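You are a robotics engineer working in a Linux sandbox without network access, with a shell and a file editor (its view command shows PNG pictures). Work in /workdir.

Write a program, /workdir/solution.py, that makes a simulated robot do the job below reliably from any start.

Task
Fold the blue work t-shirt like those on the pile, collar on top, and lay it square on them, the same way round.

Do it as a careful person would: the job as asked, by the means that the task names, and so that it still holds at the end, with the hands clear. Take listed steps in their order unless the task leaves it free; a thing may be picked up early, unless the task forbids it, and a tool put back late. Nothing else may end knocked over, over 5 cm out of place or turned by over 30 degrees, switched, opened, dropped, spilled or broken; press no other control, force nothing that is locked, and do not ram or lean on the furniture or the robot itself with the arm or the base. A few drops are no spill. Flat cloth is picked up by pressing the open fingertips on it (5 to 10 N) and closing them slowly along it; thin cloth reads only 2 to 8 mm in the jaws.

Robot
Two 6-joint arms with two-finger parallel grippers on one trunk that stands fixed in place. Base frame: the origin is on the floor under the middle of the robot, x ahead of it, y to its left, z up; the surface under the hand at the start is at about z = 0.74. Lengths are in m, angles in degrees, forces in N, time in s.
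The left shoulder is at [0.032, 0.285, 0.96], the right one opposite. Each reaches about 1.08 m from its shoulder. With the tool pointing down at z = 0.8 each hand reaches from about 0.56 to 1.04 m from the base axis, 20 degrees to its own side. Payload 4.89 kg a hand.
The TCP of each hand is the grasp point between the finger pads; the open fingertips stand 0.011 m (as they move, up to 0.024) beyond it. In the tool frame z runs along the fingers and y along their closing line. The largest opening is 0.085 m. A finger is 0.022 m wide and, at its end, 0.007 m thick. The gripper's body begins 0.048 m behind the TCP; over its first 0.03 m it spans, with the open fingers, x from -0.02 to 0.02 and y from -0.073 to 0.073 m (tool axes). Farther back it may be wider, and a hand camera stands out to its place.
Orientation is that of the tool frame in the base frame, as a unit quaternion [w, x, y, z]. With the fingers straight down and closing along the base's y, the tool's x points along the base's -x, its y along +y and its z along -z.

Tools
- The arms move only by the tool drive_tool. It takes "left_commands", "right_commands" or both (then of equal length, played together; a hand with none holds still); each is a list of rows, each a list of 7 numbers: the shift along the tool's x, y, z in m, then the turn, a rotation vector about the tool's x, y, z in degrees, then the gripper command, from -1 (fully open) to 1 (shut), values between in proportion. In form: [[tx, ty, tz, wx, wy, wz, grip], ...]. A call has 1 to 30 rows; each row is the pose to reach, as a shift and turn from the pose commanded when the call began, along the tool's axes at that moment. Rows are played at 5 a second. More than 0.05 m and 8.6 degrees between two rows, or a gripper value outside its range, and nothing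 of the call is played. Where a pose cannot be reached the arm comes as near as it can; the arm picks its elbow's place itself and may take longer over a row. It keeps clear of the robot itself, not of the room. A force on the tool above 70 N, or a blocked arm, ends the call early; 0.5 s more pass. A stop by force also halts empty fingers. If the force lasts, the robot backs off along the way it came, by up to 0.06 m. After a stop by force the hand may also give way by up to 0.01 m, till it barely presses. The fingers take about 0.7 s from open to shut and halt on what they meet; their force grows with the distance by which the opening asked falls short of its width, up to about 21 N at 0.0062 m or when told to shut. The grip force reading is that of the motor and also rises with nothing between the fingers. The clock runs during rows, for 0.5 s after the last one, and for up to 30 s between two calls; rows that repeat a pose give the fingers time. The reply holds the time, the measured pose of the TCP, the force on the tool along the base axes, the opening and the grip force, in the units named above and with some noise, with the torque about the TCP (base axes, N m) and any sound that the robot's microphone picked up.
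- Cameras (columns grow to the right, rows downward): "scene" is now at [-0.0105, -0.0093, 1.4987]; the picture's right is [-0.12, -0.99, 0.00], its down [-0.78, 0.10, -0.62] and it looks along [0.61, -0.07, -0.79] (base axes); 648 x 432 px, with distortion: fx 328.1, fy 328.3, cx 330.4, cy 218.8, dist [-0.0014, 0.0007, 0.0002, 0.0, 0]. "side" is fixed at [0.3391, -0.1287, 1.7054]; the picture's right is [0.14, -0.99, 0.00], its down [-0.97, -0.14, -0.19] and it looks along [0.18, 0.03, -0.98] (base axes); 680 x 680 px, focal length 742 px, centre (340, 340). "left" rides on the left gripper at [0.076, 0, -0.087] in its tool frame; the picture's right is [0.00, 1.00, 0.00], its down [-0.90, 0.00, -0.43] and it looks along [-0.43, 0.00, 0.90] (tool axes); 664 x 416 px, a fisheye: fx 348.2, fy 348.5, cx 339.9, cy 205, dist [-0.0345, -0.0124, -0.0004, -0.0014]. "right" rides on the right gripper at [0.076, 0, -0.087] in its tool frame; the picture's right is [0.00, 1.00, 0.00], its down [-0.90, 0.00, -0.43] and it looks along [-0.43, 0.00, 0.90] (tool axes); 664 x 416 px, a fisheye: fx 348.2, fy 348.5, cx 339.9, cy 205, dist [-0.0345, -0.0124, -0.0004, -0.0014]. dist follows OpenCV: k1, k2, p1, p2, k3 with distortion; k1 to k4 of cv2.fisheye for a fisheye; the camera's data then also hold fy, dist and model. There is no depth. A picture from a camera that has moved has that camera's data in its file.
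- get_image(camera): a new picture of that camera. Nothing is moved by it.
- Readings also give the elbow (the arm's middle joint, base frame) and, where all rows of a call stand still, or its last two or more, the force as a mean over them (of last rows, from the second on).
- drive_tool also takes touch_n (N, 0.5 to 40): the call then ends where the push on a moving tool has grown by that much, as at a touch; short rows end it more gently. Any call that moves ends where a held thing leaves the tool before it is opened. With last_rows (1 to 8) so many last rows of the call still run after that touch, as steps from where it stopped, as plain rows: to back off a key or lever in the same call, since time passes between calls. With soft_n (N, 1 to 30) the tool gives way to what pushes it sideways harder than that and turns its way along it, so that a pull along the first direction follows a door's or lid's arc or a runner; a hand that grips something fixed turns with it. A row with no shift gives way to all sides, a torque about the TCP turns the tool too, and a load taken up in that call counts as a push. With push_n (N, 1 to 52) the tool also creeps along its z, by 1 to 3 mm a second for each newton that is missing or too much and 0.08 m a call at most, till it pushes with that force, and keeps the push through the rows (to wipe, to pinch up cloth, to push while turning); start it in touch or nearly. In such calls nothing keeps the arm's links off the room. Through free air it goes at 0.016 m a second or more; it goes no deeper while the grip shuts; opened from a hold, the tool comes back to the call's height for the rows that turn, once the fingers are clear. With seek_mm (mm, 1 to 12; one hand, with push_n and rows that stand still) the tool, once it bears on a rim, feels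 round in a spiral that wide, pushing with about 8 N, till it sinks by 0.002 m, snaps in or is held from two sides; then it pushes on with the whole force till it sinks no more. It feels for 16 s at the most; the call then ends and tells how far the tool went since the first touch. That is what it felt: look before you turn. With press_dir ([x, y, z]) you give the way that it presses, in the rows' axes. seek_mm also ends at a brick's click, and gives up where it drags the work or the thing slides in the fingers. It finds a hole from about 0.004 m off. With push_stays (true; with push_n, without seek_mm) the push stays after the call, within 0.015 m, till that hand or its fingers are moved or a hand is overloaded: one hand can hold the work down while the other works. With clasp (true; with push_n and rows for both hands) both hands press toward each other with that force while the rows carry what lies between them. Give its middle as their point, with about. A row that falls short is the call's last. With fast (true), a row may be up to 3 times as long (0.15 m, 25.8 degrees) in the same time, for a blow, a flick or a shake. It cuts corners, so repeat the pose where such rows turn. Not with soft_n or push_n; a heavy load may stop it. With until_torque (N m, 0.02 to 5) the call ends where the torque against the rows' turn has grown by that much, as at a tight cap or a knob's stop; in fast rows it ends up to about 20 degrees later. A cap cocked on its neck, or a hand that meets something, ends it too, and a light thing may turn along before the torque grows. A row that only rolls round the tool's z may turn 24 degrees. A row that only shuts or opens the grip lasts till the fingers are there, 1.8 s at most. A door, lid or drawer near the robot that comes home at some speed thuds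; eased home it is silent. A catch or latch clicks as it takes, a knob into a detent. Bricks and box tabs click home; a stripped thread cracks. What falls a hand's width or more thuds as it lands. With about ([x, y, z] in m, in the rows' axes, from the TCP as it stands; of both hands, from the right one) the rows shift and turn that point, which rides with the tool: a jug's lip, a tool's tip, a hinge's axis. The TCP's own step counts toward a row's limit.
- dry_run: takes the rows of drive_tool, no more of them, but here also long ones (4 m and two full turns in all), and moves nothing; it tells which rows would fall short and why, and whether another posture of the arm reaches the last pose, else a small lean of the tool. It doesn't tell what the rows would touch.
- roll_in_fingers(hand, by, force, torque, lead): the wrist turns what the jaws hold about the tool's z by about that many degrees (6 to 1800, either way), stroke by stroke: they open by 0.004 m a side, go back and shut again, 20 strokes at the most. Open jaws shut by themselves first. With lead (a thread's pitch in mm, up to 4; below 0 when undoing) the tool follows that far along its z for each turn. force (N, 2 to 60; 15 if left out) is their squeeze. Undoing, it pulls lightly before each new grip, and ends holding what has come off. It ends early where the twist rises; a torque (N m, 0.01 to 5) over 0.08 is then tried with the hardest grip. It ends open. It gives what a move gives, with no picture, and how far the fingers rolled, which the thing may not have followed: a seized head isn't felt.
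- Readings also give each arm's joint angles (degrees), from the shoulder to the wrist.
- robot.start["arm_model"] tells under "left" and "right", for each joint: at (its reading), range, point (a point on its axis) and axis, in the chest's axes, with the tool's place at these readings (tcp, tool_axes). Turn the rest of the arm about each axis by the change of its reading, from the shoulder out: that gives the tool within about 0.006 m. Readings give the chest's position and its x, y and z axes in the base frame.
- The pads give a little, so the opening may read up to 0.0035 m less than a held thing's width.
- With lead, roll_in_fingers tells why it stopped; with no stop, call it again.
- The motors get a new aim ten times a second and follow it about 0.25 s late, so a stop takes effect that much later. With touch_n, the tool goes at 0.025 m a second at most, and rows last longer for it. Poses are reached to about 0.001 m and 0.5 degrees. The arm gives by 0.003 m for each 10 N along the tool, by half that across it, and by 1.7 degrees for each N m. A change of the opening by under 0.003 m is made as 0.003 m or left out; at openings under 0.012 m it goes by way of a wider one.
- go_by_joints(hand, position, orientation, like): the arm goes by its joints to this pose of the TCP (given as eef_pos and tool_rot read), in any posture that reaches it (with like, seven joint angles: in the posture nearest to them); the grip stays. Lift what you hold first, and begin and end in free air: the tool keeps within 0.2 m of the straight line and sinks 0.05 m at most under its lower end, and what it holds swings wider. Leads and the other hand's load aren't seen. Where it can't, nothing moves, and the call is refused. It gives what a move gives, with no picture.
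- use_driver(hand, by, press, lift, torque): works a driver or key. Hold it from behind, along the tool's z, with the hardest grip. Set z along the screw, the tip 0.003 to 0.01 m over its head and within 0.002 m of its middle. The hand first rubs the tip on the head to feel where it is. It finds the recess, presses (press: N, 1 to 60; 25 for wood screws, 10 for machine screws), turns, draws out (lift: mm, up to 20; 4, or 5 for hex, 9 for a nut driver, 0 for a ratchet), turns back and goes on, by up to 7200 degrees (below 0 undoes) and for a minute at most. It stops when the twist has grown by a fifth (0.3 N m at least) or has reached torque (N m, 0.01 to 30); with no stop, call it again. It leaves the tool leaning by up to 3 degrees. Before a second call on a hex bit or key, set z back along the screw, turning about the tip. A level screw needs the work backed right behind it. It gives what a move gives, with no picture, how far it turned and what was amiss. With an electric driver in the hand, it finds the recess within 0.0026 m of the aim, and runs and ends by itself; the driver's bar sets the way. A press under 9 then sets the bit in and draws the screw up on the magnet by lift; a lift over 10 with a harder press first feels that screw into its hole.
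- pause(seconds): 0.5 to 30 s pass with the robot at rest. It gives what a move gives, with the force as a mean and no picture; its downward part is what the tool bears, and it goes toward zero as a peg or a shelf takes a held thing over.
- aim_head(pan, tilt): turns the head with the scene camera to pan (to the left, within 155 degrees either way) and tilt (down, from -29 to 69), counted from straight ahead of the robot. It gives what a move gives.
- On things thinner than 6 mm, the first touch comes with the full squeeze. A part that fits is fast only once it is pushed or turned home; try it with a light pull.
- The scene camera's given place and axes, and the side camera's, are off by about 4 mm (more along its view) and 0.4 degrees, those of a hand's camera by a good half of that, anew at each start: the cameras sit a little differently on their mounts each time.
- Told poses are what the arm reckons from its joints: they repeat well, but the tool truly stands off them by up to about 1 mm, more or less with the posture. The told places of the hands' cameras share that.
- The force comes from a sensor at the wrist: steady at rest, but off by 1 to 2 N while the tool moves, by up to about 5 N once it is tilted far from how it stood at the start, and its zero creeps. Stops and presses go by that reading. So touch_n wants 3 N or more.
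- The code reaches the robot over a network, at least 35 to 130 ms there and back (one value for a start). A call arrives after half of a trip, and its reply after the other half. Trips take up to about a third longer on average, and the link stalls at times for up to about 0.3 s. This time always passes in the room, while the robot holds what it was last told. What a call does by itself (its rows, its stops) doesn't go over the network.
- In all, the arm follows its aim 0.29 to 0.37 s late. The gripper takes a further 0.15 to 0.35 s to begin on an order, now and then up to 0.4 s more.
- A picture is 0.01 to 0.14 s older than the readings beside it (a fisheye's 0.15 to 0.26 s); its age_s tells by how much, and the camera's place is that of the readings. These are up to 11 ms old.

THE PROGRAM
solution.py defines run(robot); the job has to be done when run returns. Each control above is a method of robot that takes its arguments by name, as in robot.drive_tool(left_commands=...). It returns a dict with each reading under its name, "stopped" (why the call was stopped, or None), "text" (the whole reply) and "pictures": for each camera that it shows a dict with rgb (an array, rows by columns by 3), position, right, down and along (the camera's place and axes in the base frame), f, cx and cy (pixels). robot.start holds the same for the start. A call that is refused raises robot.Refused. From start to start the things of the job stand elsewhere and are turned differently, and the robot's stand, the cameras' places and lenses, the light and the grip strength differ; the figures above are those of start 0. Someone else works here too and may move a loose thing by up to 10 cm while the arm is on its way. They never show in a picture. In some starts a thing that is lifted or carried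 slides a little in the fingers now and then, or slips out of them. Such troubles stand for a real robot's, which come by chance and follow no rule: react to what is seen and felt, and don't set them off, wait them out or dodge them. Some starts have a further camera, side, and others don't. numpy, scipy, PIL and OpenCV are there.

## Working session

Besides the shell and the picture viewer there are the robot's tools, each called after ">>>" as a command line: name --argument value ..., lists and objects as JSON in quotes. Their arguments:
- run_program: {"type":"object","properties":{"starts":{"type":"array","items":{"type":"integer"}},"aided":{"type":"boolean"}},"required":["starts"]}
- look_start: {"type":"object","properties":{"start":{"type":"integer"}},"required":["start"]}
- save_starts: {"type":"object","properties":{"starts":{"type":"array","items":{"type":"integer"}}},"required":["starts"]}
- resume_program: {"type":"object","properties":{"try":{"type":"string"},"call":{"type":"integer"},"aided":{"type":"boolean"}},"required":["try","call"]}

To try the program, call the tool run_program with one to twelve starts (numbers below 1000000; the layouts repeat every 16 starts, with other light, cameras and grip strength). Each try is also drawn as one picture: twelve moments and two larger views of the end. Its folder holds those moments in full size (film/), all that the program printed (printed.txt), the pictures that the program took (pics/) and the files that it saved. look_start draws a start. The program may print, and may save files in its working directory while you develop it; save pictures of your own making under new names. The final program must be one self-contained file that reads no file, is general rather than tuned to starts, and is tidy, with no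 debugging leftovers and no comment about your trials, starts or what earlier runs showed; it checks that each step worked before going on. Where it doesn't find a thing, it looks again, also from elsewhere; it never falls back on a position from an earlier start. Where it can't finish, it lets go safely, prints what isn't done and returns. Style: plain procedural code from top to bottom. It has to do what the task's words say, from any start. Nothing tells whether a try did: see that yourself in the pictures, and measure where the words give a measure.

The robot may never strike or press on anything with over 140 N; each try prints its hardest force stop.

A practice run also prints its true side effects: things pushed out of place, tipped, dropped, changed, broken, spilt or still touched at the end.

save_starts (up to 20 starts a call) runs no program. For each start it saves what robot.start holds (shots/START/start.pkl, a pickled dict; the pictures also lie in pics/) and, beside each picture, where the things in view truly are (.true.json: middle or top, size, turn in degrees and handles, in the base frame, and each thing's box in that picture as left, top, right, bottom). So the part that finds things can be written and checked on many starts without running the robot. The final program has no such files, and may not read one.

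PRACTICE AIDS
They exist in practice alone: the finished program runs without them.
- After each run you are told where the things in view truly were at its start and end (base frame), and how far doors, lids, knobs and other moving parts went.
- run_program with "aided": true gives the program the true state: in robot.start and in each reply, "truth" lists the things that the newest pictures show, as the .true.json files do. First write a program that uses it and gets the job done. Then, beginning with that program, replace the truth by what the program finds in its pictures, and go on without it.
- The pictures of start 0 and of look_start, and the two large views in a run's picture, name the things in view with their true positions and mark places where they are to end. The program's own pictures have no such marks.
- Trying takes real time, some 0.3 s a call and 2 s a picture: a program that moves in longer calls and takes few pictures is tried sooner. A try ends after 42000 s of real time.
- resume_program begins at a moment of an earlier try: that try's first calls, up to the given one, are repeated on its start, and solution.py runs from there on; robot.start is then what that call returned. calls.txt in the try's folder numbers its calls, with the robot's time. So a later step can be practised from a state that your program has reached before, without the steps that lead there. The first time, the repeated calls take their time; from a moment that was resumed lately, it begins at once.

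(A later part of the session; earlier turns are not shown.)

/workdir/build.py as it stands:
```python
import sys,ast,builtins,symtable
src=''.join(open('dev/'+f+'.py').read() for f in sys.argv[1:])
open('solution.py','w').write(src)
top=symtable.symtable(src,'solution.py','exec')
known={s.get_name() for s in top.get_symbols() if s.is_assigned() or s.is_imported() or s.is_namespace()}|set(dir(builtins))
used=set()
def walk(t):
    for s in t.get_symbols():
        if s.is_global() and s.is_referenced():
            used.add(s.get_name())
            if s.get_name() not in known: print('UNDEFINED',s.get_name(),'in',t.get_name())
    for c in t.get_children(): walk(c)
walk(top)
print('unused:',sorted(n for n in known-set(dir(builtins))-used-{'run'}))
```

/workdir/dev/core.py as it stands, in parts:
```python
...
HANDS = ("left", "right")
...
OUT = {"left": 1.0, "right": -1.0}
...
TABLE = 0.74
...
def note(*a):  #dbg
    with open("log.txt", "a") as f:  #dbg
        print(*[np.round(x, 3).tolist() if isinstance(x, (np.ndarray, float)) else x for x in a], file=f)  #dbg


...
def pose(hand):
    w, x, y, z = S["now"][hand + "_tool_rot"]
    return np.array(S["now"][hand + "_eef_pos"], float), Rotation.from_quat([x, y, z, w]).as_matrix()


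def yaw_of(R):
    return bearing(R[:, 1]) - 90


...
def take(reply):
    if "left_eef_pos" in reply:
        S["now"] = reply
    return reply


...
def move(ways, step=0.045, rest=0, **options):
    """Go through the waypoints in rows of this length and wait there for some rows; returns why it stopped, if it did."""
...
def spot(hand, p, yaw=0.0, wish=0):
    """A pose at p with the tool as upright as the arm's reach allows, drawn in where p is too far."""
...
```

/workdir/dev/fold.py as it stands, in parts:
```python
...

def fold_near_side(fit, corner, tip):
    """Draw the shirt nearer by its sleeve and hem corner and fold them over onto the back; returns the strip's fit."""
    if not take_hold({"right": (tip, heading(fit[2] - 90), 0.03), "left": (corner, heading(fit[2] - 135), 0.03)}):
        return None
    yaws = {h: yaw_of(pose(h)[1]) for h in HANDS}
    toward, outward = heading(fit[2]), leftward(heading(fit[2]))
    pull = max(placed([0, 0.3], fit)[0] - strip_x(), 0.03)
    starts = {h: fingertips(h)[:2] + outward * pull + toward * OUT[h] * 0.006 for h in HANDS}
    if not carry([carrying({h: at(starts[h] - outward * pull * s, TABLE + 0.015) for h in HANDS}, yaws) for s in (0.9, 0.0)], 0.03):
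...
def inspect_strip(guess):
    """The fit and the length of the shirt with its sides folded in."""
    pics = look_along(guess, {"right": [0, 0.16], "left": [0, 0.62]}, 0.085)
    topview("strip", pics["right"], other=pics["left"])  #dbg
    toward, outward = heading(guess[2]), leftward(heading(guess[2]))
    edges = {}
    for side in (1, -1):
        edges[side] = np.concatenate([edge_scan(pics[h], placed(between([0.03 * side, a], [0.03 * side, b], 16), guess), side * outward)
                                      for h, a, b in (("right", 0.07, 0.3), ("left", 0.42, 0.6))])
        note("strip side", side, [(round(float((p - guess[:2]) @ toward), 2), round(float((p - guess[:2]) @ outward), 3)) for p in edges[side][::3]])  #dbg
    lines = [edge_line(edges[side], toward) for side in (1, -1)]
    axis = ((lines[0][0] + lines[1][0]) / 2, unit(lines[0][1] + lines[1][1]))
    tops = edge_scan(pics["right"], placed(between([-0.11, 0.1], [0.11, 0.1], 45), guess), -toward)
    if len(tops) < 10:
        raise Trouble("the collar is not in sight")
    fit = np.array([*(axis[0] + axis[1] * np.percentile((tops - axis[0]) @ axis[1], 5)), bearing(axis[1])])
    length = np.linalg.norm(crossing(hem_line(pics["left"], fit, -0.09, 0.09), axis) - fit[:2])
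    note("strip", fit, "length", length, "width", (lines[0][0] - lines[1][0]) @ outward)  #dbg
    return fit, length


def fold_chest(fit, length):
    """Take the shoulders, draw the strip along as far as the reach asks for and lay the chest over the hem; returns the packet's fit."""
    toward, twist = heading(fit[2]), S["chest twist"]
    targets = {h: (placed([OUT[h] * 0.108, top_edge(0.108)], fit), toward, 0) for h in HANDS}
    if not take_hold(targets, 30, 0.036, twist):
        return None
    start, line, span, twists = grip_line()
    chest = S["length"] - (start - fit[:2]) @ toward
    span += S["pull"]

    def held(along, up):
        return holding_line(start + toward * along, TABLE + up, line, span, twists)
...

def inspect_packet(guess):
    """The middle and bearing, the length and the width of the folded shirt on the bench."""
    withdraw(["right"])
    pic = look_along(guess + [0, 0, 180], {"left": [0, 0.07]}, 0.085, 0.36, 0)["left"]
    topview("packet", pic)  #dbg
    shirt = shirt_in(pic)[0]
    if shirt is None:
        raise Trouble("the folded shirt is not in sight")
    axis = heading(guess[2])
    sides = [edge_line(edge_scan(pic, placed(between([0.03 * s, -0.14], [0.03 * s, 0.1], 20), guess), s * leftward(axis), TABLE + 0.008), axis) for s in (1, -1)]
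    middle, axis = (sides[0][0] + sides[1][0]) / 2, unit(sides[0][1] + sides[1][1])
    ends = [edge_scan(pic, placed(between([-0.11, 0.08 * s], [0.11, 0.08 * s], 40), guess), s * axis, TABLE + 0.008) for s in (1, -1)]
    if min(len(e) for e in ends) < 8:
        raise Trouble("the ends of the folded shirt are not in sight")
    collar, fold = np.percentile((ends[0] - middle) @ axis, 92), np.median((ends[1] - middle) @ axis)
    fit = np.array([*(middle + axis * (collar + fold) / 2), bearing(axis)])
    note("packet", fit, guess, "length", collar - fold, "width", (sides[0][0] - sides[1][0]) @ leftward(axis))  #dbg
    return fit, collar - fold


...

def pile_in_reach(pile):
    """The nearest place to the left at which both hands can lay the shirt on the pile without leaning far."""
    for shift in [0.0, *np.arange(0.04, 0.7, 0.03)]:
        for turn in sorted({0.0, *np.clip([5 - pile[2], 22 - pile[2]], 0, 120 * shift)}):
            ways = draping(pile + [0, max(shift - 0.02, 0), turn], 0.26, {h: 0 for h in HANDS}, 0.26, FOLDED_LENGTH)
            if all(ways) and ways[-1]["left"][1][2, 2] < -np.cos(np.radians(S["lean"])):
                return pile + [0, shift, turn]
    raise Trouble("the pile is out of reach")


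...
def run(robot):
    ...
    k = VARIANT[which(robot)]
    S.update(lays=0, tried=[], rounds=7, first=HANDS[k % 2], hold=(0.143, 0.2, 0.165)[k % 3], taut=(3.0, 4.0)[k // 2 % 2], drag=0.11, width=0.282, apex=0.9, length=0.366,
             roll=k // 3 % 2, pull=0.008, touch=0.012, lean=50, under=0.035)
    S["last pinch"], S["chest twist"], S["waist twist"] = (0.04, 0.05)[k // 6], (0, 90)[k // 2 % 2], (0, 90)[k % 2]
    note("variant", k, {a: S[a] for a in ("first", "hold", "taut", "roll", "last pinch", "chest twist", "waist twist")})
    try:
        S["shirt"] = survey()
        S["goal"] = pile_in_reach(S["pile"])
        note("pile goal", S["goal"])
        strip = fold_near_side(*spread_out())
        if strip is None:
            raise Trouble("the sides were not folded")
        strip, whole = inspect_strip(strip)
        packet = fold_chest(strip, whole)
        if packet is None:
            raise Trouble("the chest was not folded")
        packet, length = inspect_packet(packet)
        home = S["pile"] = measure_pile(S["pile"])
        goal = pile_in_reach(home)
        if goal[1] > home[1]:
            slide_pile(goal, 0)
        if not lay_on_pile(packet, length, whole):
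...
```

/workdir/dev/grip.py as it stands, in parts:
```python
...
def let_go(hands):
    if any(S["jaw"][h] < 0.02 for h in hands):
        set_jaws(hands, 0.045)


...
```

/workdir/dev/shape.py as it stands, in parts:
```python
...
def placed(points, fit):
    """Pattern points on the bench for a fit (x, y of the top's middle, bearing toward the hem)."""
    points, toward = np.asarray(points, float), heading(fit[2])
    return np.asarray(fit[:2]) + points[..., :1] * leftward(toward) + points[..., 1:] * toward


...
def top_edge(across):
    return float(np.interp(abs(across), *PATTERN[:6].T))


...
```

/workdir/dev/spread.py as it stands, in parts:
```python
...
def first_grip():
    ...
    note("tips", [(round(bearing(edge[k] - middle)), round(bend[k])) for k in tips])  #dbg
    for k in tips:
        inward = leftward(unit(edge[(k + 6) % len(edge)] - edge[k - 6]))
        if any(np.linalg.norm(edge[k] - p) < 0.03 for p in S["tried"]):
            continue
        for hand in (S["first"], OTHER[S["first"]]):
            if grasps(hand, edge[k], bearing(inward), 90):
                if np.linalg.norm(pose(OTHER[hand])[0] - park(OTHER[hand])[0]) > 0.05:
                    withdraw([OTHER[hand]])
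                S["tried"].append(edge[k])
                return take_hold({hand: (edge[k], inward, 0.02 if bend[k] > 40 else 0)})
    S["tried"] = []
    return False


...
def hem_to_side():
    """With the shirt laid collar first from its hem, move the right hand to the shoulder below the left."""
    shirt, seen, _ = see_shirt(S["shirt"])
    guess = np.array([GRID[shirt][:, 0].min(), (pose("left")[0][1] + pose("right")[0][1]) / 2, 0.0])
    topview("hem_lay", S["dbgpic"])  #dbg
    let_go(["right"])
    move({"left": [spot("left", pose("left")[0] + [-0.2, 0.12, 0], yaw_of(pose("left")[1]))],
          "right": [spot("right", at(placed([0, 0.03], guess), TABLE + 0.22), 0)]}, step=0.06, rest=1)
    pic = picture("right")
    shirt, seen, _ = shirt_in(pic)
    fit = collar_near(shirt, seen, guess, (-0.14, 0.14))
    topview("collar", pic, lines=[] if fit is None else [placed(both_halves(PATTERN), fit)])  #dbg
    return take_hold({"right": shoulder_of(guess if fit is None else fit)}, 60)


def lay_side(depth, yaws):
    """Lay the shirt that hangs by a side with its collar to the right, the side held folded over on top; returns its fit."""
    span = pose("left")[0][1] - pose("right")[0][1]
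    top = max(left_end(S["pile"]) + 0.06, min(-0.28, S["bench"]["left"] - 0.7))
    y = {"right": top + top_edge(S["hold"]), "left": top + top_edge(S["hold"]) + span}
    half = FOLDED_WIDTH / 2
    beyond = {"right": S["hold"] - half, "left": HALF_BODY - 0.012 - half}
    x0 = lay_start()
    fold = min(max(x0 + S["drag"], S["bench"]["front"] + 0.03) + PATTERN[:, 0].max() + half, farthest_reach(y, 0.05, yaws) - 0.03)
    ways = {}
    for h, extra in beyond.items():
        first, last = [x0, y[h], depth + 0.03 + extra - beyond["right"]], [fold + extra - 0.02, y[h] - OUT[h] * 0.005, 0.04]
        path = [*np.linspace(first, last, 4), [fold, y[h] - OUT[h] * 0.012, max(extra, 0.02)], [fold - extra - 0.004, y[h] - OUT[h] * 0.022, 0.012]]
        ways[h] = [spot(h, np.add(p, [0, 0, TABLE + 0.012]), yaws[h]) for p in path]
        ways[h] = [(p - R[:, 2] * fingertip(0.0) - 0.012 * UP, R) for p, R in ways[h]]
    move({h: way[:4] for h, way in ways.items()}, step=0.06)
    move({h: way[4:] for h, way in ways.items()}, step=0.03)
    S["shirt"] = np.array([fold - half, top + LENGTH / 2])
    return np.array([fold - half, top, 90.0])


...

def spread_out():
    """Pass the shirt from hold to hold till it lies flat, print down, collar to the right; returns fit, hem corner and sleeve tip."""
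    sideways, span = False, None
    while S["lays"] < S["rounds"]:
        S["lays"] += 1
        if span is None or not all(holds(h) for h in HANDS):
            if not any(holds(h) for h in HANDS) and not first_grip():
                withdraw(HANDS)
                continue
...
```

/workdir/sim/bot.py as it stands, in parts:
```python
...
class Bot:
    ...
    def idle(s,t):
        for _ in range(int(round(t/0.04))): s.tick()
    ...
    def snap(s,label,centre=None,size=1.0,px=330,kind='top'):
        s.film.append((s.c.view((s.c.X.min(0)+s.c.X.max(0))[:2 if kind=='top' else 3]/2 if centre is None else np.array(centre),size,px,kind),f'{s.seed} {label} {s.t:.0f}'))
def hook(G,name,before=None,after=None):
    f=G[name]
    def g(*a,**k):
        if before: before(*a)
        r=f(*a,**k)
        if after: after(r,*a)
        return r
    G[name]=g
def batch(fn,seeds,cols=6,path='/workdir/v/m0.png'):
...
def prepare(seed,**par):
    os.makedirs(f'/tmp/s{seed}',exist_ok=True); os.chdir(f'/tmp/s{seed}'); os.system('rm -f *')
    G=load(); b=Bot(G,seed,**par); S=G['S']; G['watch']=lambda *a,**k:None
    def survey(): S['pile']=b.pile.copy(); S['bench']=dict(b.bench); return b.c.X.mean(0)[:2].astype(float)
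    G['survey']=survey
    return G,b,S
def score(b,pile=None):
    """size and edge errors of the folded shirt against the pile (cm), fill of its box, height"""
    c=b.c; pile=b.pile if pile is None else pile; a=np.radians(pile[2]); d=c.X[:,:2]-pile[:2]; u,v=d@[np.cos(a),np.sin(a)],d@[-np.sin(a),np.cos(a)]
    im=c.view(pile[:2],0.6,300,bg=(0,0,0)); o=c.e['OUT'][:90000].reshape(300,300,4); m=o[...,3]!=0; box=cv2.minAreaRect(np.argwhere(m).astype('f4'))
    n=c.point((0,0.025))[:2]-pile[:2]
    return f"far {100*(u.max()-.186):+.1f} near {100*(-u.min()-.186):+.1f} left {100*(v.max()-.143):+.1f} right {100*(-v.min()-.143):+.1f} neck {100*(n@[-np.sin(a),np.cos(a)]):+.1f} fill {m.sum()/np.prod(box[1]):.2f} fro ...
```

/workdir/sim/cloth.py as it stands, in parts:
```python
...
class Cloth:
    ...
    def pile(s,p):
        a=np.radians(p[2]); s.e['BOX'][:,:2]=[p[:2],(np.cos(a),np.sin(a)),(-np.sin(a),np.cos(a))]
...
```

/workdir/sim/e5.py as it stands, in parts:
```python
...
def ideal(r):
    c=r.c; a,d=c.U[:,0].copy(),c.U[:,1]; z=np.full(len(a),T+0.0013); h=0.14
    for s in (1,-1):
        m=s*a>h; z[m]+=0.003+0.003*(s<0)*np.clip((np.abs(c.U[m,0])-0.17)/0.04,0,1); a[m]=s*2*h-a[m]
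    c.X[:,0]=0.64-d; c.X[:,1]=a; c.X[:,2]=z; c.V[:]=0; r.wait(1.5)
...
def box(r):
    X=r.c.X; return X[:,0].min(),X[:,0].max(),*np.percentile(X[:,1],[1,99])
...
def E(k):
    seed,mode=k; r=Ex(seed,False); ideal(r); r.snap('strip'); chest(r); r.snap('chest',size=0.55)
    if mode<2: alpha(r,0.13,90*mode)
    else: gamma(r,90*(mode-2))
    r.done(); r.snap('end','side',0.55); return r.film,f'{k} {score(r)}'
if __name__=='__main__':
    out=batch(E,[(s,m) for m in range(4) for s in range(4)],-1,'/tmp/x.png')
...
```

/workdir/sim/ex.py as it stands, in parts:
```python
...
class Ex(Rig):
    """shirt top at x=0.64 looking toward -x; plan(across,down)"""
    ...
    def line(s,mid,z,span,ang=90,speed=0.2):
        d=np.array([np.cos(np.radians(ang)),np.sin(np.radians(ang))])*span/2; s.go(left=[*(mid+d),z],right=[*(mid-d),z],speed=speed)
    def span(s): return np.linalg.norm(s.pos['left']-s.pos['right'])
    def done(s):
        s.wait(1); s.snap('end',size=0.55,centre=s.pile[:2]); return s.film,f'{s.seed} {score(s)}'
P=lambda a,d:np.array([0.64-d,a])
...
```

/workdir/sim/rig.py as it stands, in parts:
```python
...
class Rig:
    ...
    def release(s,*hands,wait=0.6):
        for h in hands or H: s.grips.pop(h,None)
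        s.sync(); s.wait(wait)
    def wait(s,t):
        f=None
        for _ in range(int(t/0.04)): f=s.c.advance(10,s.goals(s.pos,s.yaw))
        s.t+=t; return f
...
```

```bash
cd /workdir; python3 - <<'E'
p='dev/spread.py'; s=open(p).read()
s=s.replace('''    let_go(["right"])
    move({"left": [spot("left", pose("left")[0] + [-0.2, 0.12, 0], yaw_of(pose("left")[1]))],
''','''    x = max(pose("left")[0][0] - 0.2, guess[0] + 0.26)
    move({h: [spot(h, [x, pose(h)[0][1] - 0.01 * OUT[h], TABLE + 0.08], yaw_of(pose(h)[1]))] for h in HANDS}, step=0.06)
    let_go(["right"])
    move({"left": [spot("left", pose("left")[0] + [-0.02, 0.1, 0.02], yaw_of(pose("left")[1]))],
''')
open(p,'w').write(s)
p='dev/fold.py'; s=open(p).read()
s=s.replace('''    note("strip", fit, "length", length, "width", (lines[0][0] - lines[1][0]) @ outward)  #dbg
    return fit, length
''','''    note("strip", fit, "length", length, "width", (lines[0][0] - lines[1][0]) @ outward)  #dbg
    return fit, length, [np.median((edges[side][:4] - fit[:2]) @ outward) for side in (1, -1)]
''')
s=s.replace('def fold_chest(fit, length):','def fold_chest(fit, shoulders):')
s=s.replace('''    targets = {h: (placed([OUT[h] * 0.108, top_edge(0.108)], fit), toward, 0) for h in HANDS}''','''    targets = {h: (placed([edge - OUT[h] * 0.032, top_edge(0.11)], fit), toward, 0) for h, edge in zip(HANDS, shoulders)}''')
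s=s.replace('''        strip, whole = inspect_strip(strip)
        packet = fold_chest(strip, whole)''','''        strip, whole, shoulders = inspect_strip(strip)
        packet = fold_chest(strip, shoulders)''')
open(p,'w').write(s)
E
cat > sim/r4.py <<'E'
from bot import *
import traceback
def one(seed):
    G,b,S=prepare(seed); t0=time.time()
    def spread():
        G['withdraw'](G['HANDS']); top=max(G['left_end'](S['pile'])+0.06,min(-0.28,S['bench']['left']-0.7))
        c=b.c; a,d=c.U[:,0].copy(),c.U[:,1]; z=np.full(len(a),T+0.0013); h=0.14
        for s in (1,-1):
            m=s*a>h; z[m]+=0.003+0.003*(s<0)*np.clip((np.abs(c.U[m,0])-0.17)/0.04,0,1); a[m]=s*2*h-a[m]
        x=G['strip_x'](); c.X[:,0]=x+a; c.X[:,1]=top+d; c.X[:,2]=z; c.V[:]=0; c.still=0; b.idle(1); S['shirt']=np.array([x,top+0.3]); return [np.array([x,top,90.])]
    G['spread_out']=spread; G['fold_near_side']=lambda f:f
    if len(sys.argv)>1 and '=' in sys.argv[1]: hook(G,'pile_in_reach',before=lambda *a:S.update(eval(sys.argv[1].replace('=',':'))))
    for n in ('inspect_packet',): hook(G,n,after=lambda r,*a,n=n:b.snap(n,size=0.6,px=250))
    try: G['run'](b)
    except Exception: b.warn.insert(0,traceback.format_exc()[-400:])
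    tr=[l for l in open('log.txt') if l.startswith(('TROUBLE','pile goal','variant'))]
    b.snap('end',b.pile[:2],0.6,250); b.film+=b.film[-1:]; return b.film[:2],f'{seed} t={b.t:.0f} real={time.time()-t0:.0f} {score(b)} home {(b.pile-b.home).round(3)} {b.warn[:2]} {tr[1:]} {S["roll"],S["chest twist"],S["waist twist"]}'
batch(one,[int(a) for a in sys.argv[1:] if '=' not in a],-8)
E
python3 build.py core shape survey grip spread fold; cd sim; export OMP_NUM_THREADS=1 OPENBLAS_NUM_THREADS=1; timeout 560 python3 r4.py $(seq 0 15) 2>&1 | cut -c1-600
```

```text
unused: ['clearance', 'side_line']
/workdir/sim/bot.py:165: RuntimeWarning: invalid value encountered in scalar divide
  return f"far {100*(u.max()-.186):+.1f} near {100*(-u.min()-.186):+.1f} left {100*(v.max()-.143):+.1f} right {100*(-v.min()-.143):+.1f} neck {100*(n@[-np.sin(a),np.cos(a)]):+.1f} fill {m.sum()/np.prod(box[1]):.2f} front {(o[...,3]<0).sum()/m.sum():.2f} top {100*(c.X[:,2].max()-0.779):.1f}"
/workdir/sim/bot.py:165: RuntimeWarning: invalid value encountered in scalar divide
  return f"far {100*(u.max()-.186):+.1f} near {100*(-u.min()-.186):+.1f} left {100*(v.max()-.143):+.1f} right {100*(-v.min()-.143):+.1f} neck {100*(n@[-np.sin(a),np.cos(a)]):+.1f} fill {m.sum()/np.prod(box[1]):.2f} front {(o[...,3]<0).sum()/m.sum():.2f} top {100*(c.X[:,2].max()-0.779):.1f}"
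a place is out of reach
the ends of the folded shirt are not in sight
0 t=33 real=7 far +3.6 near -13.5 left +85.8 right -79.6 neck +98.5 fill nan front nan top 9.3 home [0. 0. 0.] [] ['pile goal [0.542, -0.512, 1.0]\n', 'TROUBLE the ends of the folded shirt are not in sight\n'] (0, 0, 0)
1 t=63 real=22 far -0.8 near +0.9 left +0.3 right -1.9 neck +5.3 fill 0.89 front 0.99 top 6.6 home [0. 0. 0.] [] ['pile goal [0.465, -0.241, 19.0]\n'] (0, 0, 90)
2 t=60 real=16 far -1.1 near +1.1 left -0.7 right -0.1 neck -1.0 fill 0.94 front 0.98 top 4.5 home [0. 0. 0.] [] ['pile goal [0.532, -0.461, 3.0]\n'] (0, 90, 0)
3 t=58 real=19 far -2.4 near +1.6 left -0.6 right -0.3 neck +0.0 fill 0.92 front 0.99 top 7.0 home [0. 0. 0.] [] ['pile goal [0.775, -0.39, -2.0]\n'] (1, 90, 90)
4 t=63 real=16 far +0.8 near +0.8 left -0.2 right -1.0 neck +0.2 fill 0.94 front 1.00 top 3.3 home [0. 0. 0.] [] ['pile goal [0.81, -0.41, 15.0]\n'] (0, 0, 0)
5 t=61 real=17 far -1.3 near +0.5 left -0.3 right -0.2 neck +0.6 fill 0.92 front 0.97 top 3.6 home [0. 0. 0.] [] ['pile goal [0.538, -0.479, -5.0]\n'] (1, 0, 0)
6 t=62 real=19 far +0.9 near -0.5 left -0.4 right -0.0 neck +0.4 fill 0.92 front 1.00 top 4.4 home [0. 0. 0.] [] ['pile goal [0.538, -0.295, -13.0]\n'] (1, 0, 90)
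7 t=87 real=21 far -1.6 near +0.9 left -0.1 right -1.2 neck +1.1 fill 0.94 front 0.98 top 3.7 home [ 0.007 -0.001  0.01 ] [] ['pile goal [0.562, -0.568, 5.0]\n'] (0, 90, 90)
8 t=53 real=16 far +22.5 near -30.4 left +55.1 right -45.0 neck +67.4 fill nan front nan top 0.7 home [-0.023  0.187 -0.   ] [] ['pile goal [0.42, -0.278, 7.0]\n', 'TROUBLE a place is out of reach\n'] (0, 90, 0)
9 t=82 real=23 far -1.4 near +0.0 left -1.0 right +0.7 neck -1.7 fill 0.90 front 0.98 top 5.0 home [-0.001 -0.003 -0.307] [] ['pile goal [0.607, -0.494, -14.0]\n'] (0, 0, 0)
10 t=63 real=16 far -0.1 near +0.3 left +0.1 right -0.8 neck +1.1 fill 0.92 front 1.00 top 4.9 home [0. 0. 0.] [] ['pile goal [0.64, -0.262, -10.0]\n'] (0, 0, 90)
11 t=61 real=12 far +0.3 near +3.6 left +3.4 right +2.5 neck -2.3 fill 0.79 front 1.00 top 9.7 home [0. 0. 0.] [] ['pile goal [0.626, -0.464, 17.0]\n'] (1, 0, 90)
12 t=61 real=20 far -0.1 near +0.9 left -0.3 right -0.7 neck +0.2 fill 0.94 front 0.99 top 4.3 home [0. 0. 0.] [] ['pile goal [0.745, -0.44, 8.0]\n'] (0, 90, 0)
13 t=59 real=14 far -12.1 near -0.0 left +0.2 right -0.3 neck +1.0 fill 0.92 front 1.00 top 11.2 home [0. 0. 0.] [] ['pile goal [0.592, -0.432, 13.0]\n'] (1, 90, 0)
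14 t=80 real=14 far -1.0 near -1.0 left -0.1 right -1.2 neck +1.3 fill 0.92 front 0.99 top 8.1 home [ 0.    -0.001 -0.111] [] ['pile goal [0.727, -0.481, 17.0]\n'] (1, 90, 90)
15 t=61 real=22 far -13.8 near +0.4 left -0.8 right -0.9 neck -0.4 fill 0.79 front 0.93 top 10.8 home [0. 0. 0.] [] ['pile goal [0.574, -0.375, 13.0]\n'] (0, 90, 0)
```

View /workdir/v/m0.png

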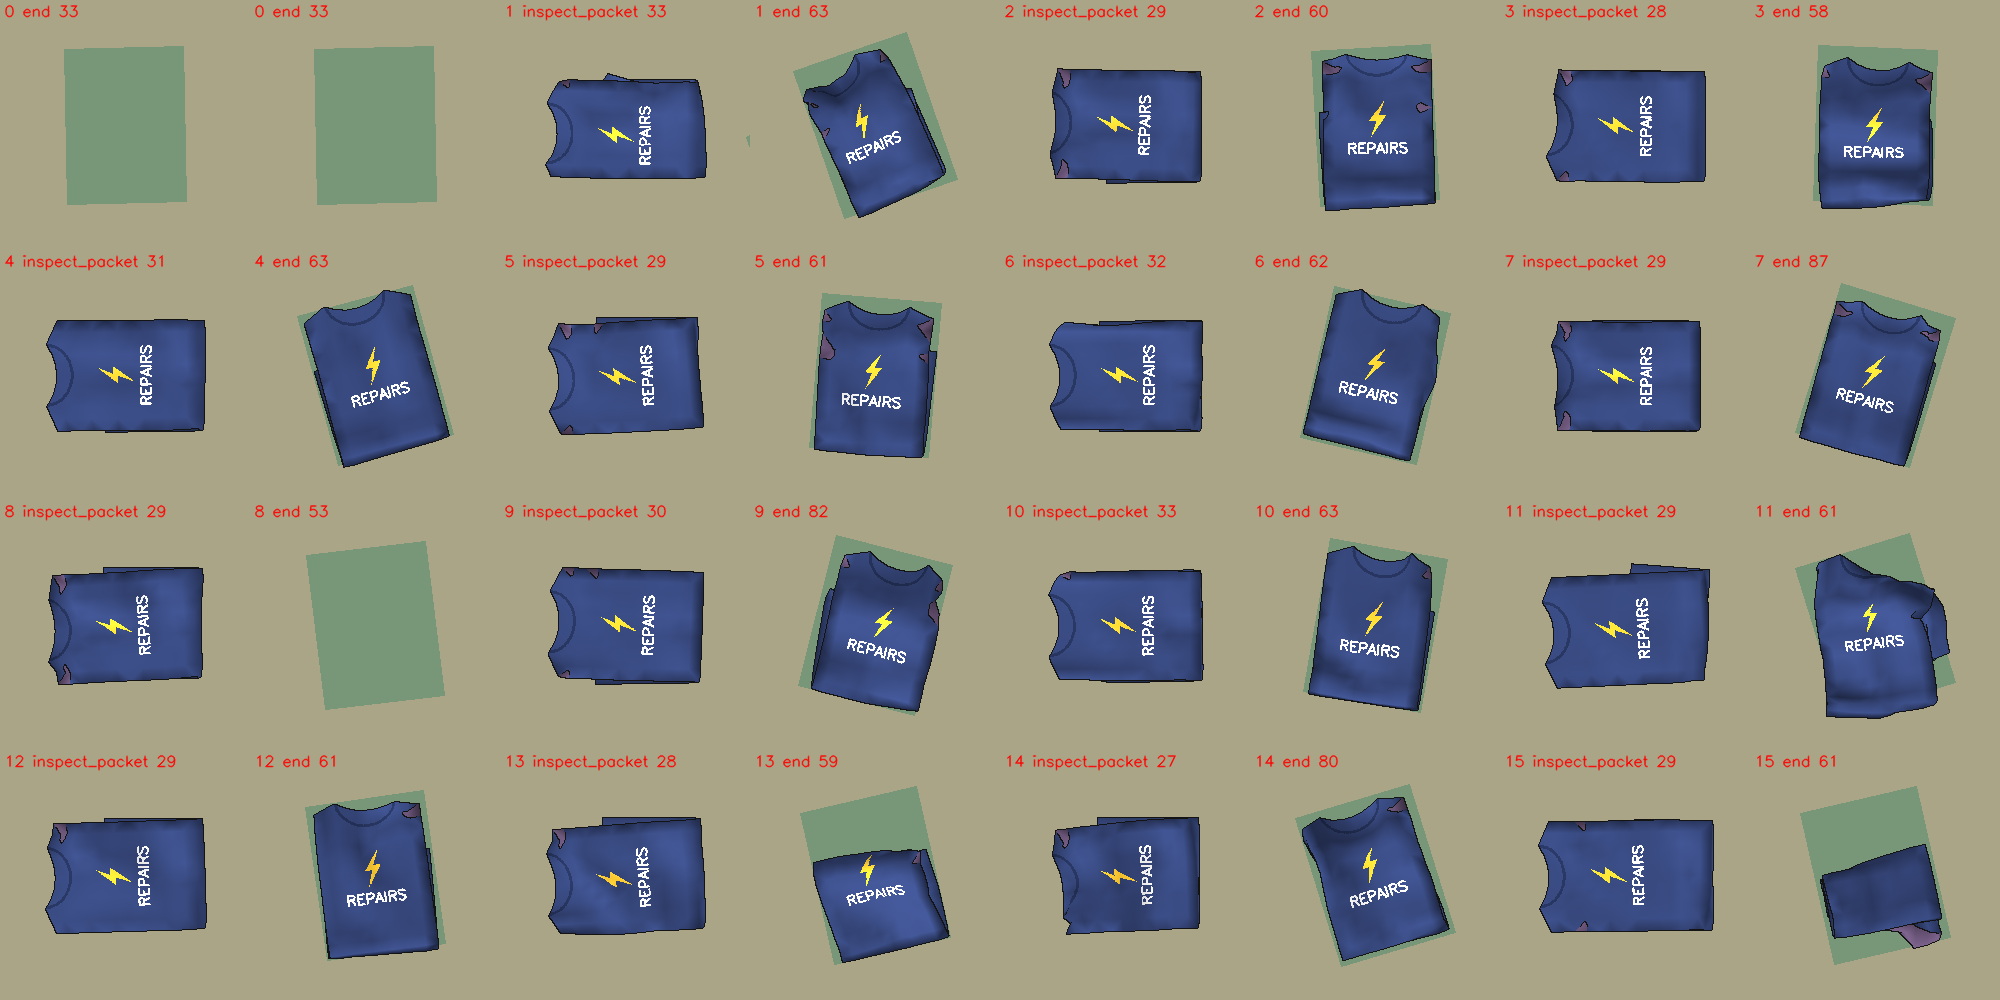

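```bash
cd /workdir; for k in 0 8 13; do grep -v "pic \|truth" /tmp/s$k/log.txt | sed -n '/^chest/,$p' | cut -c1-200; echo; done
```

```text
chest [0.62, -0.258] 0.18 pull 0.04 [np.float64(0.04), np.float64(0.06), np.float64(0.08), np.float64(0.1), np.float64(0.12000000000000001), np.float64(0.13999999999999999), np.float64(0.16), np.float
t=17.9 n=18 real=1 | l [0.514 0.044 1.084] F[2.0, 0.1, -0.5] w=0.004 | r [0.7   0.049 1.085] F[-2.0, -0.2, -0.1] w=0.004
t=21.6 n=15 real=1 | l [0.51  0.377 0.778] F[1.7, -0.0, 2.1] w=0.004 | r [0.682 0.372 0.775] F[-1.8, -0.8, 1.2] w=0.004
t=23.2 n=3 real=1 | l [0.51  0.377 0.818] F[0.0, 0.0, 0.0] w=0.03 | r [0.682 0.372 0.815] F[0.0, 0.0, 0.0] w=0.03
t=26.5 n=13 real=1 | l [0.51  0.377 0.818] F[0.0, 0.0, 0.0] w=0.03 | r [ 0.42 -0.4   1.05] F[0.0, 0.0, 0.0] w=0.045
t=30.4 n=16 real=0 | l [0.607 0.16  1.1  ] F[0.0, 0.0, 0.0] w=0.085 | r [ 0.42 -0.4   1.05] F[0.0, 0.0, 0.0] w=0.045
TROUBLE the ends of the folded shirt are not in sight
t=33.0 n=8 real=0 | l [0.42 0.62 1.05] F[0.0, 0.0, 0.0] w=0.045 | r [ 0.42 -0.4   1.05] F[0.0, 0.0, 0.0] w=0.045

chest [0.607, -0.22] 0.208 pull 0.08 [np.float64(0.08), np.float64(0.1), np.float64(0.12000000000000001), np.float64(0.13999999999999999), np.float64(0.16), np.float64(0.18), np.float64(0.199999999999
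t=17.3 n=17 real=2 | l [0.496 0.057 1.087] F[0.4, -0.0, -0.3] w=0.004 | r [0.708 0.058 1.086] F[-0.4, -0.0, -0.2] w=0.004
t=21.0 n=15 real=1 | l [0.489 0.392 0.778] F[1.0, -0.8, 1.2] w=0.004 | r [0.688 0.383 0.774] F[-0.6, 0.0, 0.9] w=0.004
t=22.6 n=3 real=1 | l [0.489 0.392 0.818] F[0.0, 0.0, 0.0] w=0.03 | r [0.688 0.383 0.814] F[0.0, 0.0, 0.0] w=0.03
t=25.9 n=13 real=1 | l [0.489 0.392 0.818] F[0.0, 0.0, 0.0] w=0.03 | r [ 0.42 -0.4   1.05] F[0.0, 0.0, 0.0] w=0.045
t=28.4 n=9 real=1 | l [0.598 0.172 1.1  ] F[0.0, 0.0, 0.0] w=0.085 | r [ 0.42 -0.4   1.05] F[0.0, 0.0, 0.0] w=0.045
packet [0.6, 0.255, 92.254] [0.596, 0.242, 91.359] length 0.381 width 0.268
t=30.4 n=5 real=1 | l [0.598 0.172 1.1  ] F[0.0, 0.0, 0.0] w=0.085 | r [ 0.251 -0.489  1.14 ] F[0.0, 0.0, 0.0] w=0.085
pile seen [0.416, -0.469, 7.0] 0.29 [([0.42, -0.468], np.float64(7.0))]
t=33.3 n=10 real=1 | l [0.598 0.172 1.1  ] F[0.0, 0.0, 0.0] w=0.085 | r [ 0.439 -0.656  0.823] F[0.0, 0.0, 0.0] w=0.08
t=36.8 n=14 real=1 | l [0.598 0.172 1.1  ] F[0.0, 0.0, 0.0] w=0.085 | r [ 0.434 -0.431  0.759] F[0.0, 0.0, 0.0] w=0.08
t=38.5 n=5 real=1 | l [0.598 0.172 1.1  ] F[0.0, 0.0, 0.0] w=0.085 | r [ 0.439 -0.471  0.913] F[0.0, 0.0, 0.0] w=0.08
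t=41.0 n=9 real=1 | l [0.598 0.172 1.1  ] F[0.0, 0.0, 0.0] w=0.085 | r [ 0.247 -0.299  1.14 ] F[0.0, 0.0, 0.0] w=0.085
pile seen [0.393, -0.281, 7.0] 0.29 [([0.3970174199183277, -0.2808219060037117], np.float64(6.999999999903025))]
t=45.0 n=13 real=0 | l [0.456 0.278 0.882] F[0.0, 0.0, 0.0] w=0.045 | r [0.735 0.285 0.884] F[0.0, 0.0, 0.0] w=0.045
target left [0.456, 0.278] [0.999, 0.039] 0 -> [0.478, 0.279] [0.999, 0.039]
target right [0.741, 0.289] [-0.999, -0.039] 0 -> [0.724, 0.288] [-0.999, -0.039]
t=47.3 n=6 real=0 | l [0.47  0.278 0.762] F[0.0, 0.0, 0.0] w=0.05 | r [0.718 0.286 0.762] F[0.0, 0.0, 0.0] w=0.05
t=48.9 n=2 real=1 | l [0.469 0.278 0.767] F[0.8, -0.1, 1.2] w=0.004 | r [0.716 0.286 0.767] F[-0.7, -0.6, 0.1] w=0.004
waist grip [0.609, 0.084] 2.254 0.247 {'left': -2.2453150450019166e-12, 'right': 14.999999999982776} 0.219
TROUBLE a place is out of reach
t=50.2 n=1 real=1 | l [0.469 0.278 0.767] F[0.0, 0.0, 0.0] w=0.045 | r [0.716 0.286 0.767] F[0.0, 0.0, 0.0] w=0.045
t=53.4 n=12 real=1 | l [0.42 0.62 1.05] F[0.0, 0.0, 0.0] w=0.045 | r [ 0.42 -0.4   1.05] F[0.0, 0.0, 0.0] w=0.045

chest [0.619, -0.169] 0.184 pull 0.14 [np.float64(0.13999999999999999), np.float64(0.16), np.float64(0.18), np.float64(0.19999999999999998), np.float64(0.22), np.float64(0.24), np.float64(0.26), np.fl
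t=18.5 n=22 real=2 | l [0.507 0.273 0.844] F[0.5, -0.1, -0.0] w=0.004 | r [0.691 0.274 0.843] F[-0.5, -0.1, -0.1] w=0.004
t=20.2 n=5 real=1 | l [0.502 0.381 0.778] F[0.6, -0.1, 0.1] w=0.004 | r [0.682 0.376 0.774] F[-0.4, 0.1, 1.5] w=0.004
t=21.8 n=3 real=1 | l [0.502 0.381 0.818] F[0.0, 0.0, 0.0] w=0.03 | r [0.682 0.376 0.814] F[0.0, 0.0, 0.0] w=0.03
t=25.1 n=13 real=1 | l [0.502 0.381 0.818] F[0.0, 0.0, 0.0] w=0.03 | r [ 0.42 -0.4   1.05] F[0.0, 0.0, 0.0] w=0.045
t=27.6 n=9 real=0 | l [0.604 0.163 1.1  ] F[0.0, 0.0, 0.0] w=0.085 | r [ 0.42 -0.4   1.05] F[0.0, 0.0, 0.0] w=0.045
packet [0.598, 0.249, 92.126] [0.601, 0.233, 92.558] length 0.38 width 0.279
t=29.4 n=4 real=0 | l [0.604 0.163 1.1  ] F[0.0, 0.0, 0.0] w=0.085 | r [ 0.426 -0.47   1.14 ] F[0.0, 0.0, 0.0] w=0.085
pile seen [0.588, -0.434, 13.0] 0.29 [([0.592, -0.432], np.float64(13.0))]
t=33.3 n=13 real=0 | l [0.454 0.277 0.882] F[0.0, 0.0, 0.0] w=0.045 | r [0.734 0.284 0.884] F[0.0, 0.0, 0.0] w=0.045
target left [0.454, 0.277] [0.999, 0.037] 0 -> [0.478, 0.278] [0.999, 0.037]
target right [0.74, 0.288] [-0.999, -0.037] 0 -> [0.727, 0.288] [-0.999, -0.037]
t=35.4 n=5 real=0 | l [0.474 0.278 0.762] F[0.0, 0.0, 0.0] w=0.05 | r [0.72  0.285 0.762] F[0.0, 0.0, 0.0] w=0.05
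t=37.0 n=2 real=1 | l [0.474 0.278 0.766] F[0.8, -0.1, 0.8] w=0.004 | r [0.719 0.285 0.767] F[-0.4, -0.2, 0.3] w=0.004
waist grip [0.61, 0.083] 2.129 0.249 {'left': -0.0025365698880648324, 'right': 14.997463430096929} 0.224
t=43.7 n=30 real=3 | l [ 0.388 -0.21   1.068] F[0.9, -1.2, -0.3] w=0.004 | r [ 0.538 -0.416  1.068] F[-0.9, 1.3, -0.7] w=0.004
t=46.4 n=10 real=1 | l [ 0.363 -0.354  1.068] F[0.4, -1.8, -0.3] w=0.004 | r [ 0.42  -0.604  1.068] F[-0.4, 1.8, -0.7] w=0.004
t=50.4 n=16 real=1 | l [ 0.591 -0.306  0.812] F[0.2, -1.6, 3.0] w=0.004 | r [ 0.647 -0.548  0.812] F[-1.3, -0.3, 4.2] w=0.004
t=52.0 n=3 real=1 | l [ 0.591 -0.306  0.852] F[0.0, 0.0, 0.0] w=0.03 | r [ 0.647 -0.548  0.852] F[0.0, 0.0, 0.0] w=0.03
t=55.3 n=13 real=0 | l [0.42 0.62 1.05] F[0.0, 0.0, 0.0] w=0.045 | r [ 0.647 -0.548  0.852] F[0.0, 0.0, 0.0] w=0.03
t=57.8 n=9 real=0 | l [0.42 0.62 1.05] F[0.0, 0.0, 0.0] w=0.045 | r [ 0.423 -0.472  1.14 ] F[0.0, 0.0, 0.0] w=0.085
t=59.3 n=3 real=0 | l [0.42 0.62 1.05] F[0.0, 0.0, 0.0] w=0.045 | r [ 0.42 -0.4   1.05] F[0.0, 0.0, 0.0] w=0.045
```

```bash
cd /workdir; sed -n 1,140p old/fold_P.py | grep -v "#dbg" | grep -A40 "^def draping\|^def lift\|^def lay_on" | head -90; cat > sim/e6.py <<'E'
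from e5 import *
def hemfold(r,L=0.362,yaw=0):
    r.take(P(0.112,0.626),P(-0.112,0.626),(yaw,yaw),0.036); sp=r.span()+0.004; m=0.626-L
    for d,z in ((0.62,0.025),(L+m/2,m/2*0.9),(L,m*0.93),(L-m/2,m/2*0.9+0.01),(L-m+0.035,0.04),(L-m+0.005,0.016)): r.line(P(0,d),T+z,sp,speed=0.18)
    r.release(); r.wait(0.5)
def eps(r,flip,yaw,drag):
    x0,x1,y0,y1=box(r); L=x1-x0
    # chest fold: fold at x1, collar at x0; hem fold: fold at x0, collar at x1
    xf=x0+0.016 if flip else x1-0.016; s=1 if flip else -1; hang=L-0.016
    r.take([xf,y1-0.018],[xf,y0+0.018],(yaw,yaw)); sp=r.span()+0.008
    r.pile=np.array([0.45,-0.6,180]); r.c.pile(r.pile); far=0.45-0.186
    for x,y,z in ((xf+s*0.01,0,0.03),(xf+s*0.24,0,0.29),(xf+s*0.28,0,0.45),(far-drag,-0.6,0.45)): r.line(np.array([x,y]),T+z,sp)
    r.wait(1); r.snap('hang','front',0.55); r.snap('hang','side',0.55)
    for x,z in ((far-drag,hang+0.01),(far+0.1,hang-0.09-drag/2),(far+hang-0.04,0.06),(far+hang+0.005,0.012)): r.line(np.array([x,-0.6]),0.779+z,sp,speed=0.15)
    r.release()
def E(k):
    seed,mode=k; r=Ex(seed,False); ideal(r); flip=mode%2
    (hemfold if flip else chest)(r); r.snap('fold',size=0.55)
    eps(r,flip,0,(0.0,0.05)[mode//2])
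    r.done(); return r.film,f'{k} {score(r)}'
if __name__=='__main__':
    batch(E,[(s,m) for m in range(4) for s in range(4)],-8)
E
cd sim; export OMP_NUM_THREADS=1 OPENBLAS_NUM_THREADS=1; timeout 560 python3 e6.py 2>&1 | cut -c1-300
```

```text
(0, 0) far +2.8 near -2.7 left -16.0 right +12.3 neck -13.5 fill 0.72 front 0.99 top 11.7
(1, 0) far -2.6 near +1.3 left -2.5 right -2.2 neck +1.6 fill 0.90 front 0.98 top 6.0
(2, 0) far +0.5 near -1.0 left -0.2 right +2.0 neck +1.2 fill 0.86 front 0.99 top 5.0
(3, 0) far -0.7 near +0.8 left -0.1 right -0.7 neck -0.1 fill 0.91 front 0.99 top 5.5
(0, 1) far -10.0 near +12.2 left +0.4 right -0.8 neck +1.1 fill 0.90 front 1.00 top 4.6
(1, 1) far -13.3 near +13.5 left +0.6 right +1.1 neck +0.3 fill 0.87 front 1.00 top 4.9
(2, 1) far -8.6 near +7.8 left +2.2 right -0.0 neck +1.0 fill 0.82 front 0.99 top 4.7
(3, 1) far -9.1 near +11.4 left -1.5 right +4.1 neck -5.3 fill 0.87 front 1.00 top 4.2
(0, 2) far -0.5 near +0.5 left -18.6 right +24.2 neck -30.7 fill 0.75 front 1.00 top 10.0
(1, 2) far -1.2 near -0.2 left -3.0 right -2.2 neck +0.5 fill 0.88 front 0.98 top 5.5
(2, 2) far +0.1 near -1.0 left +0.1 right -0.4 neck +1.5 fill 0.92 front 0.99 top 4.6
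(3, 2) far -1.2 near +1.1 left -0.6 right +3.1 neck +0.8 fill 0.84 front 0.99 top 5.5
(0, 3) far -7.6 near +9.0 left +0.4 right +0.0 neck +0.9 fill 0.90 front 1.00 top 5.4
(1, 3) far -8.9 near +9.3 left -2.3 right +0.5 neck -2.1 fill 0.90 front 1.00 top 5.6
(2, 3) far -8.5 near +2.4 left +2.3 right -0.1 neck -1.4 fill 0.86 front 1.00 top 7.7
(3, 3) far -6.5 near +6.5 left -0.2 right +0.3 neck -4.5 fill 0.86 front 1.00 top 6.2
```

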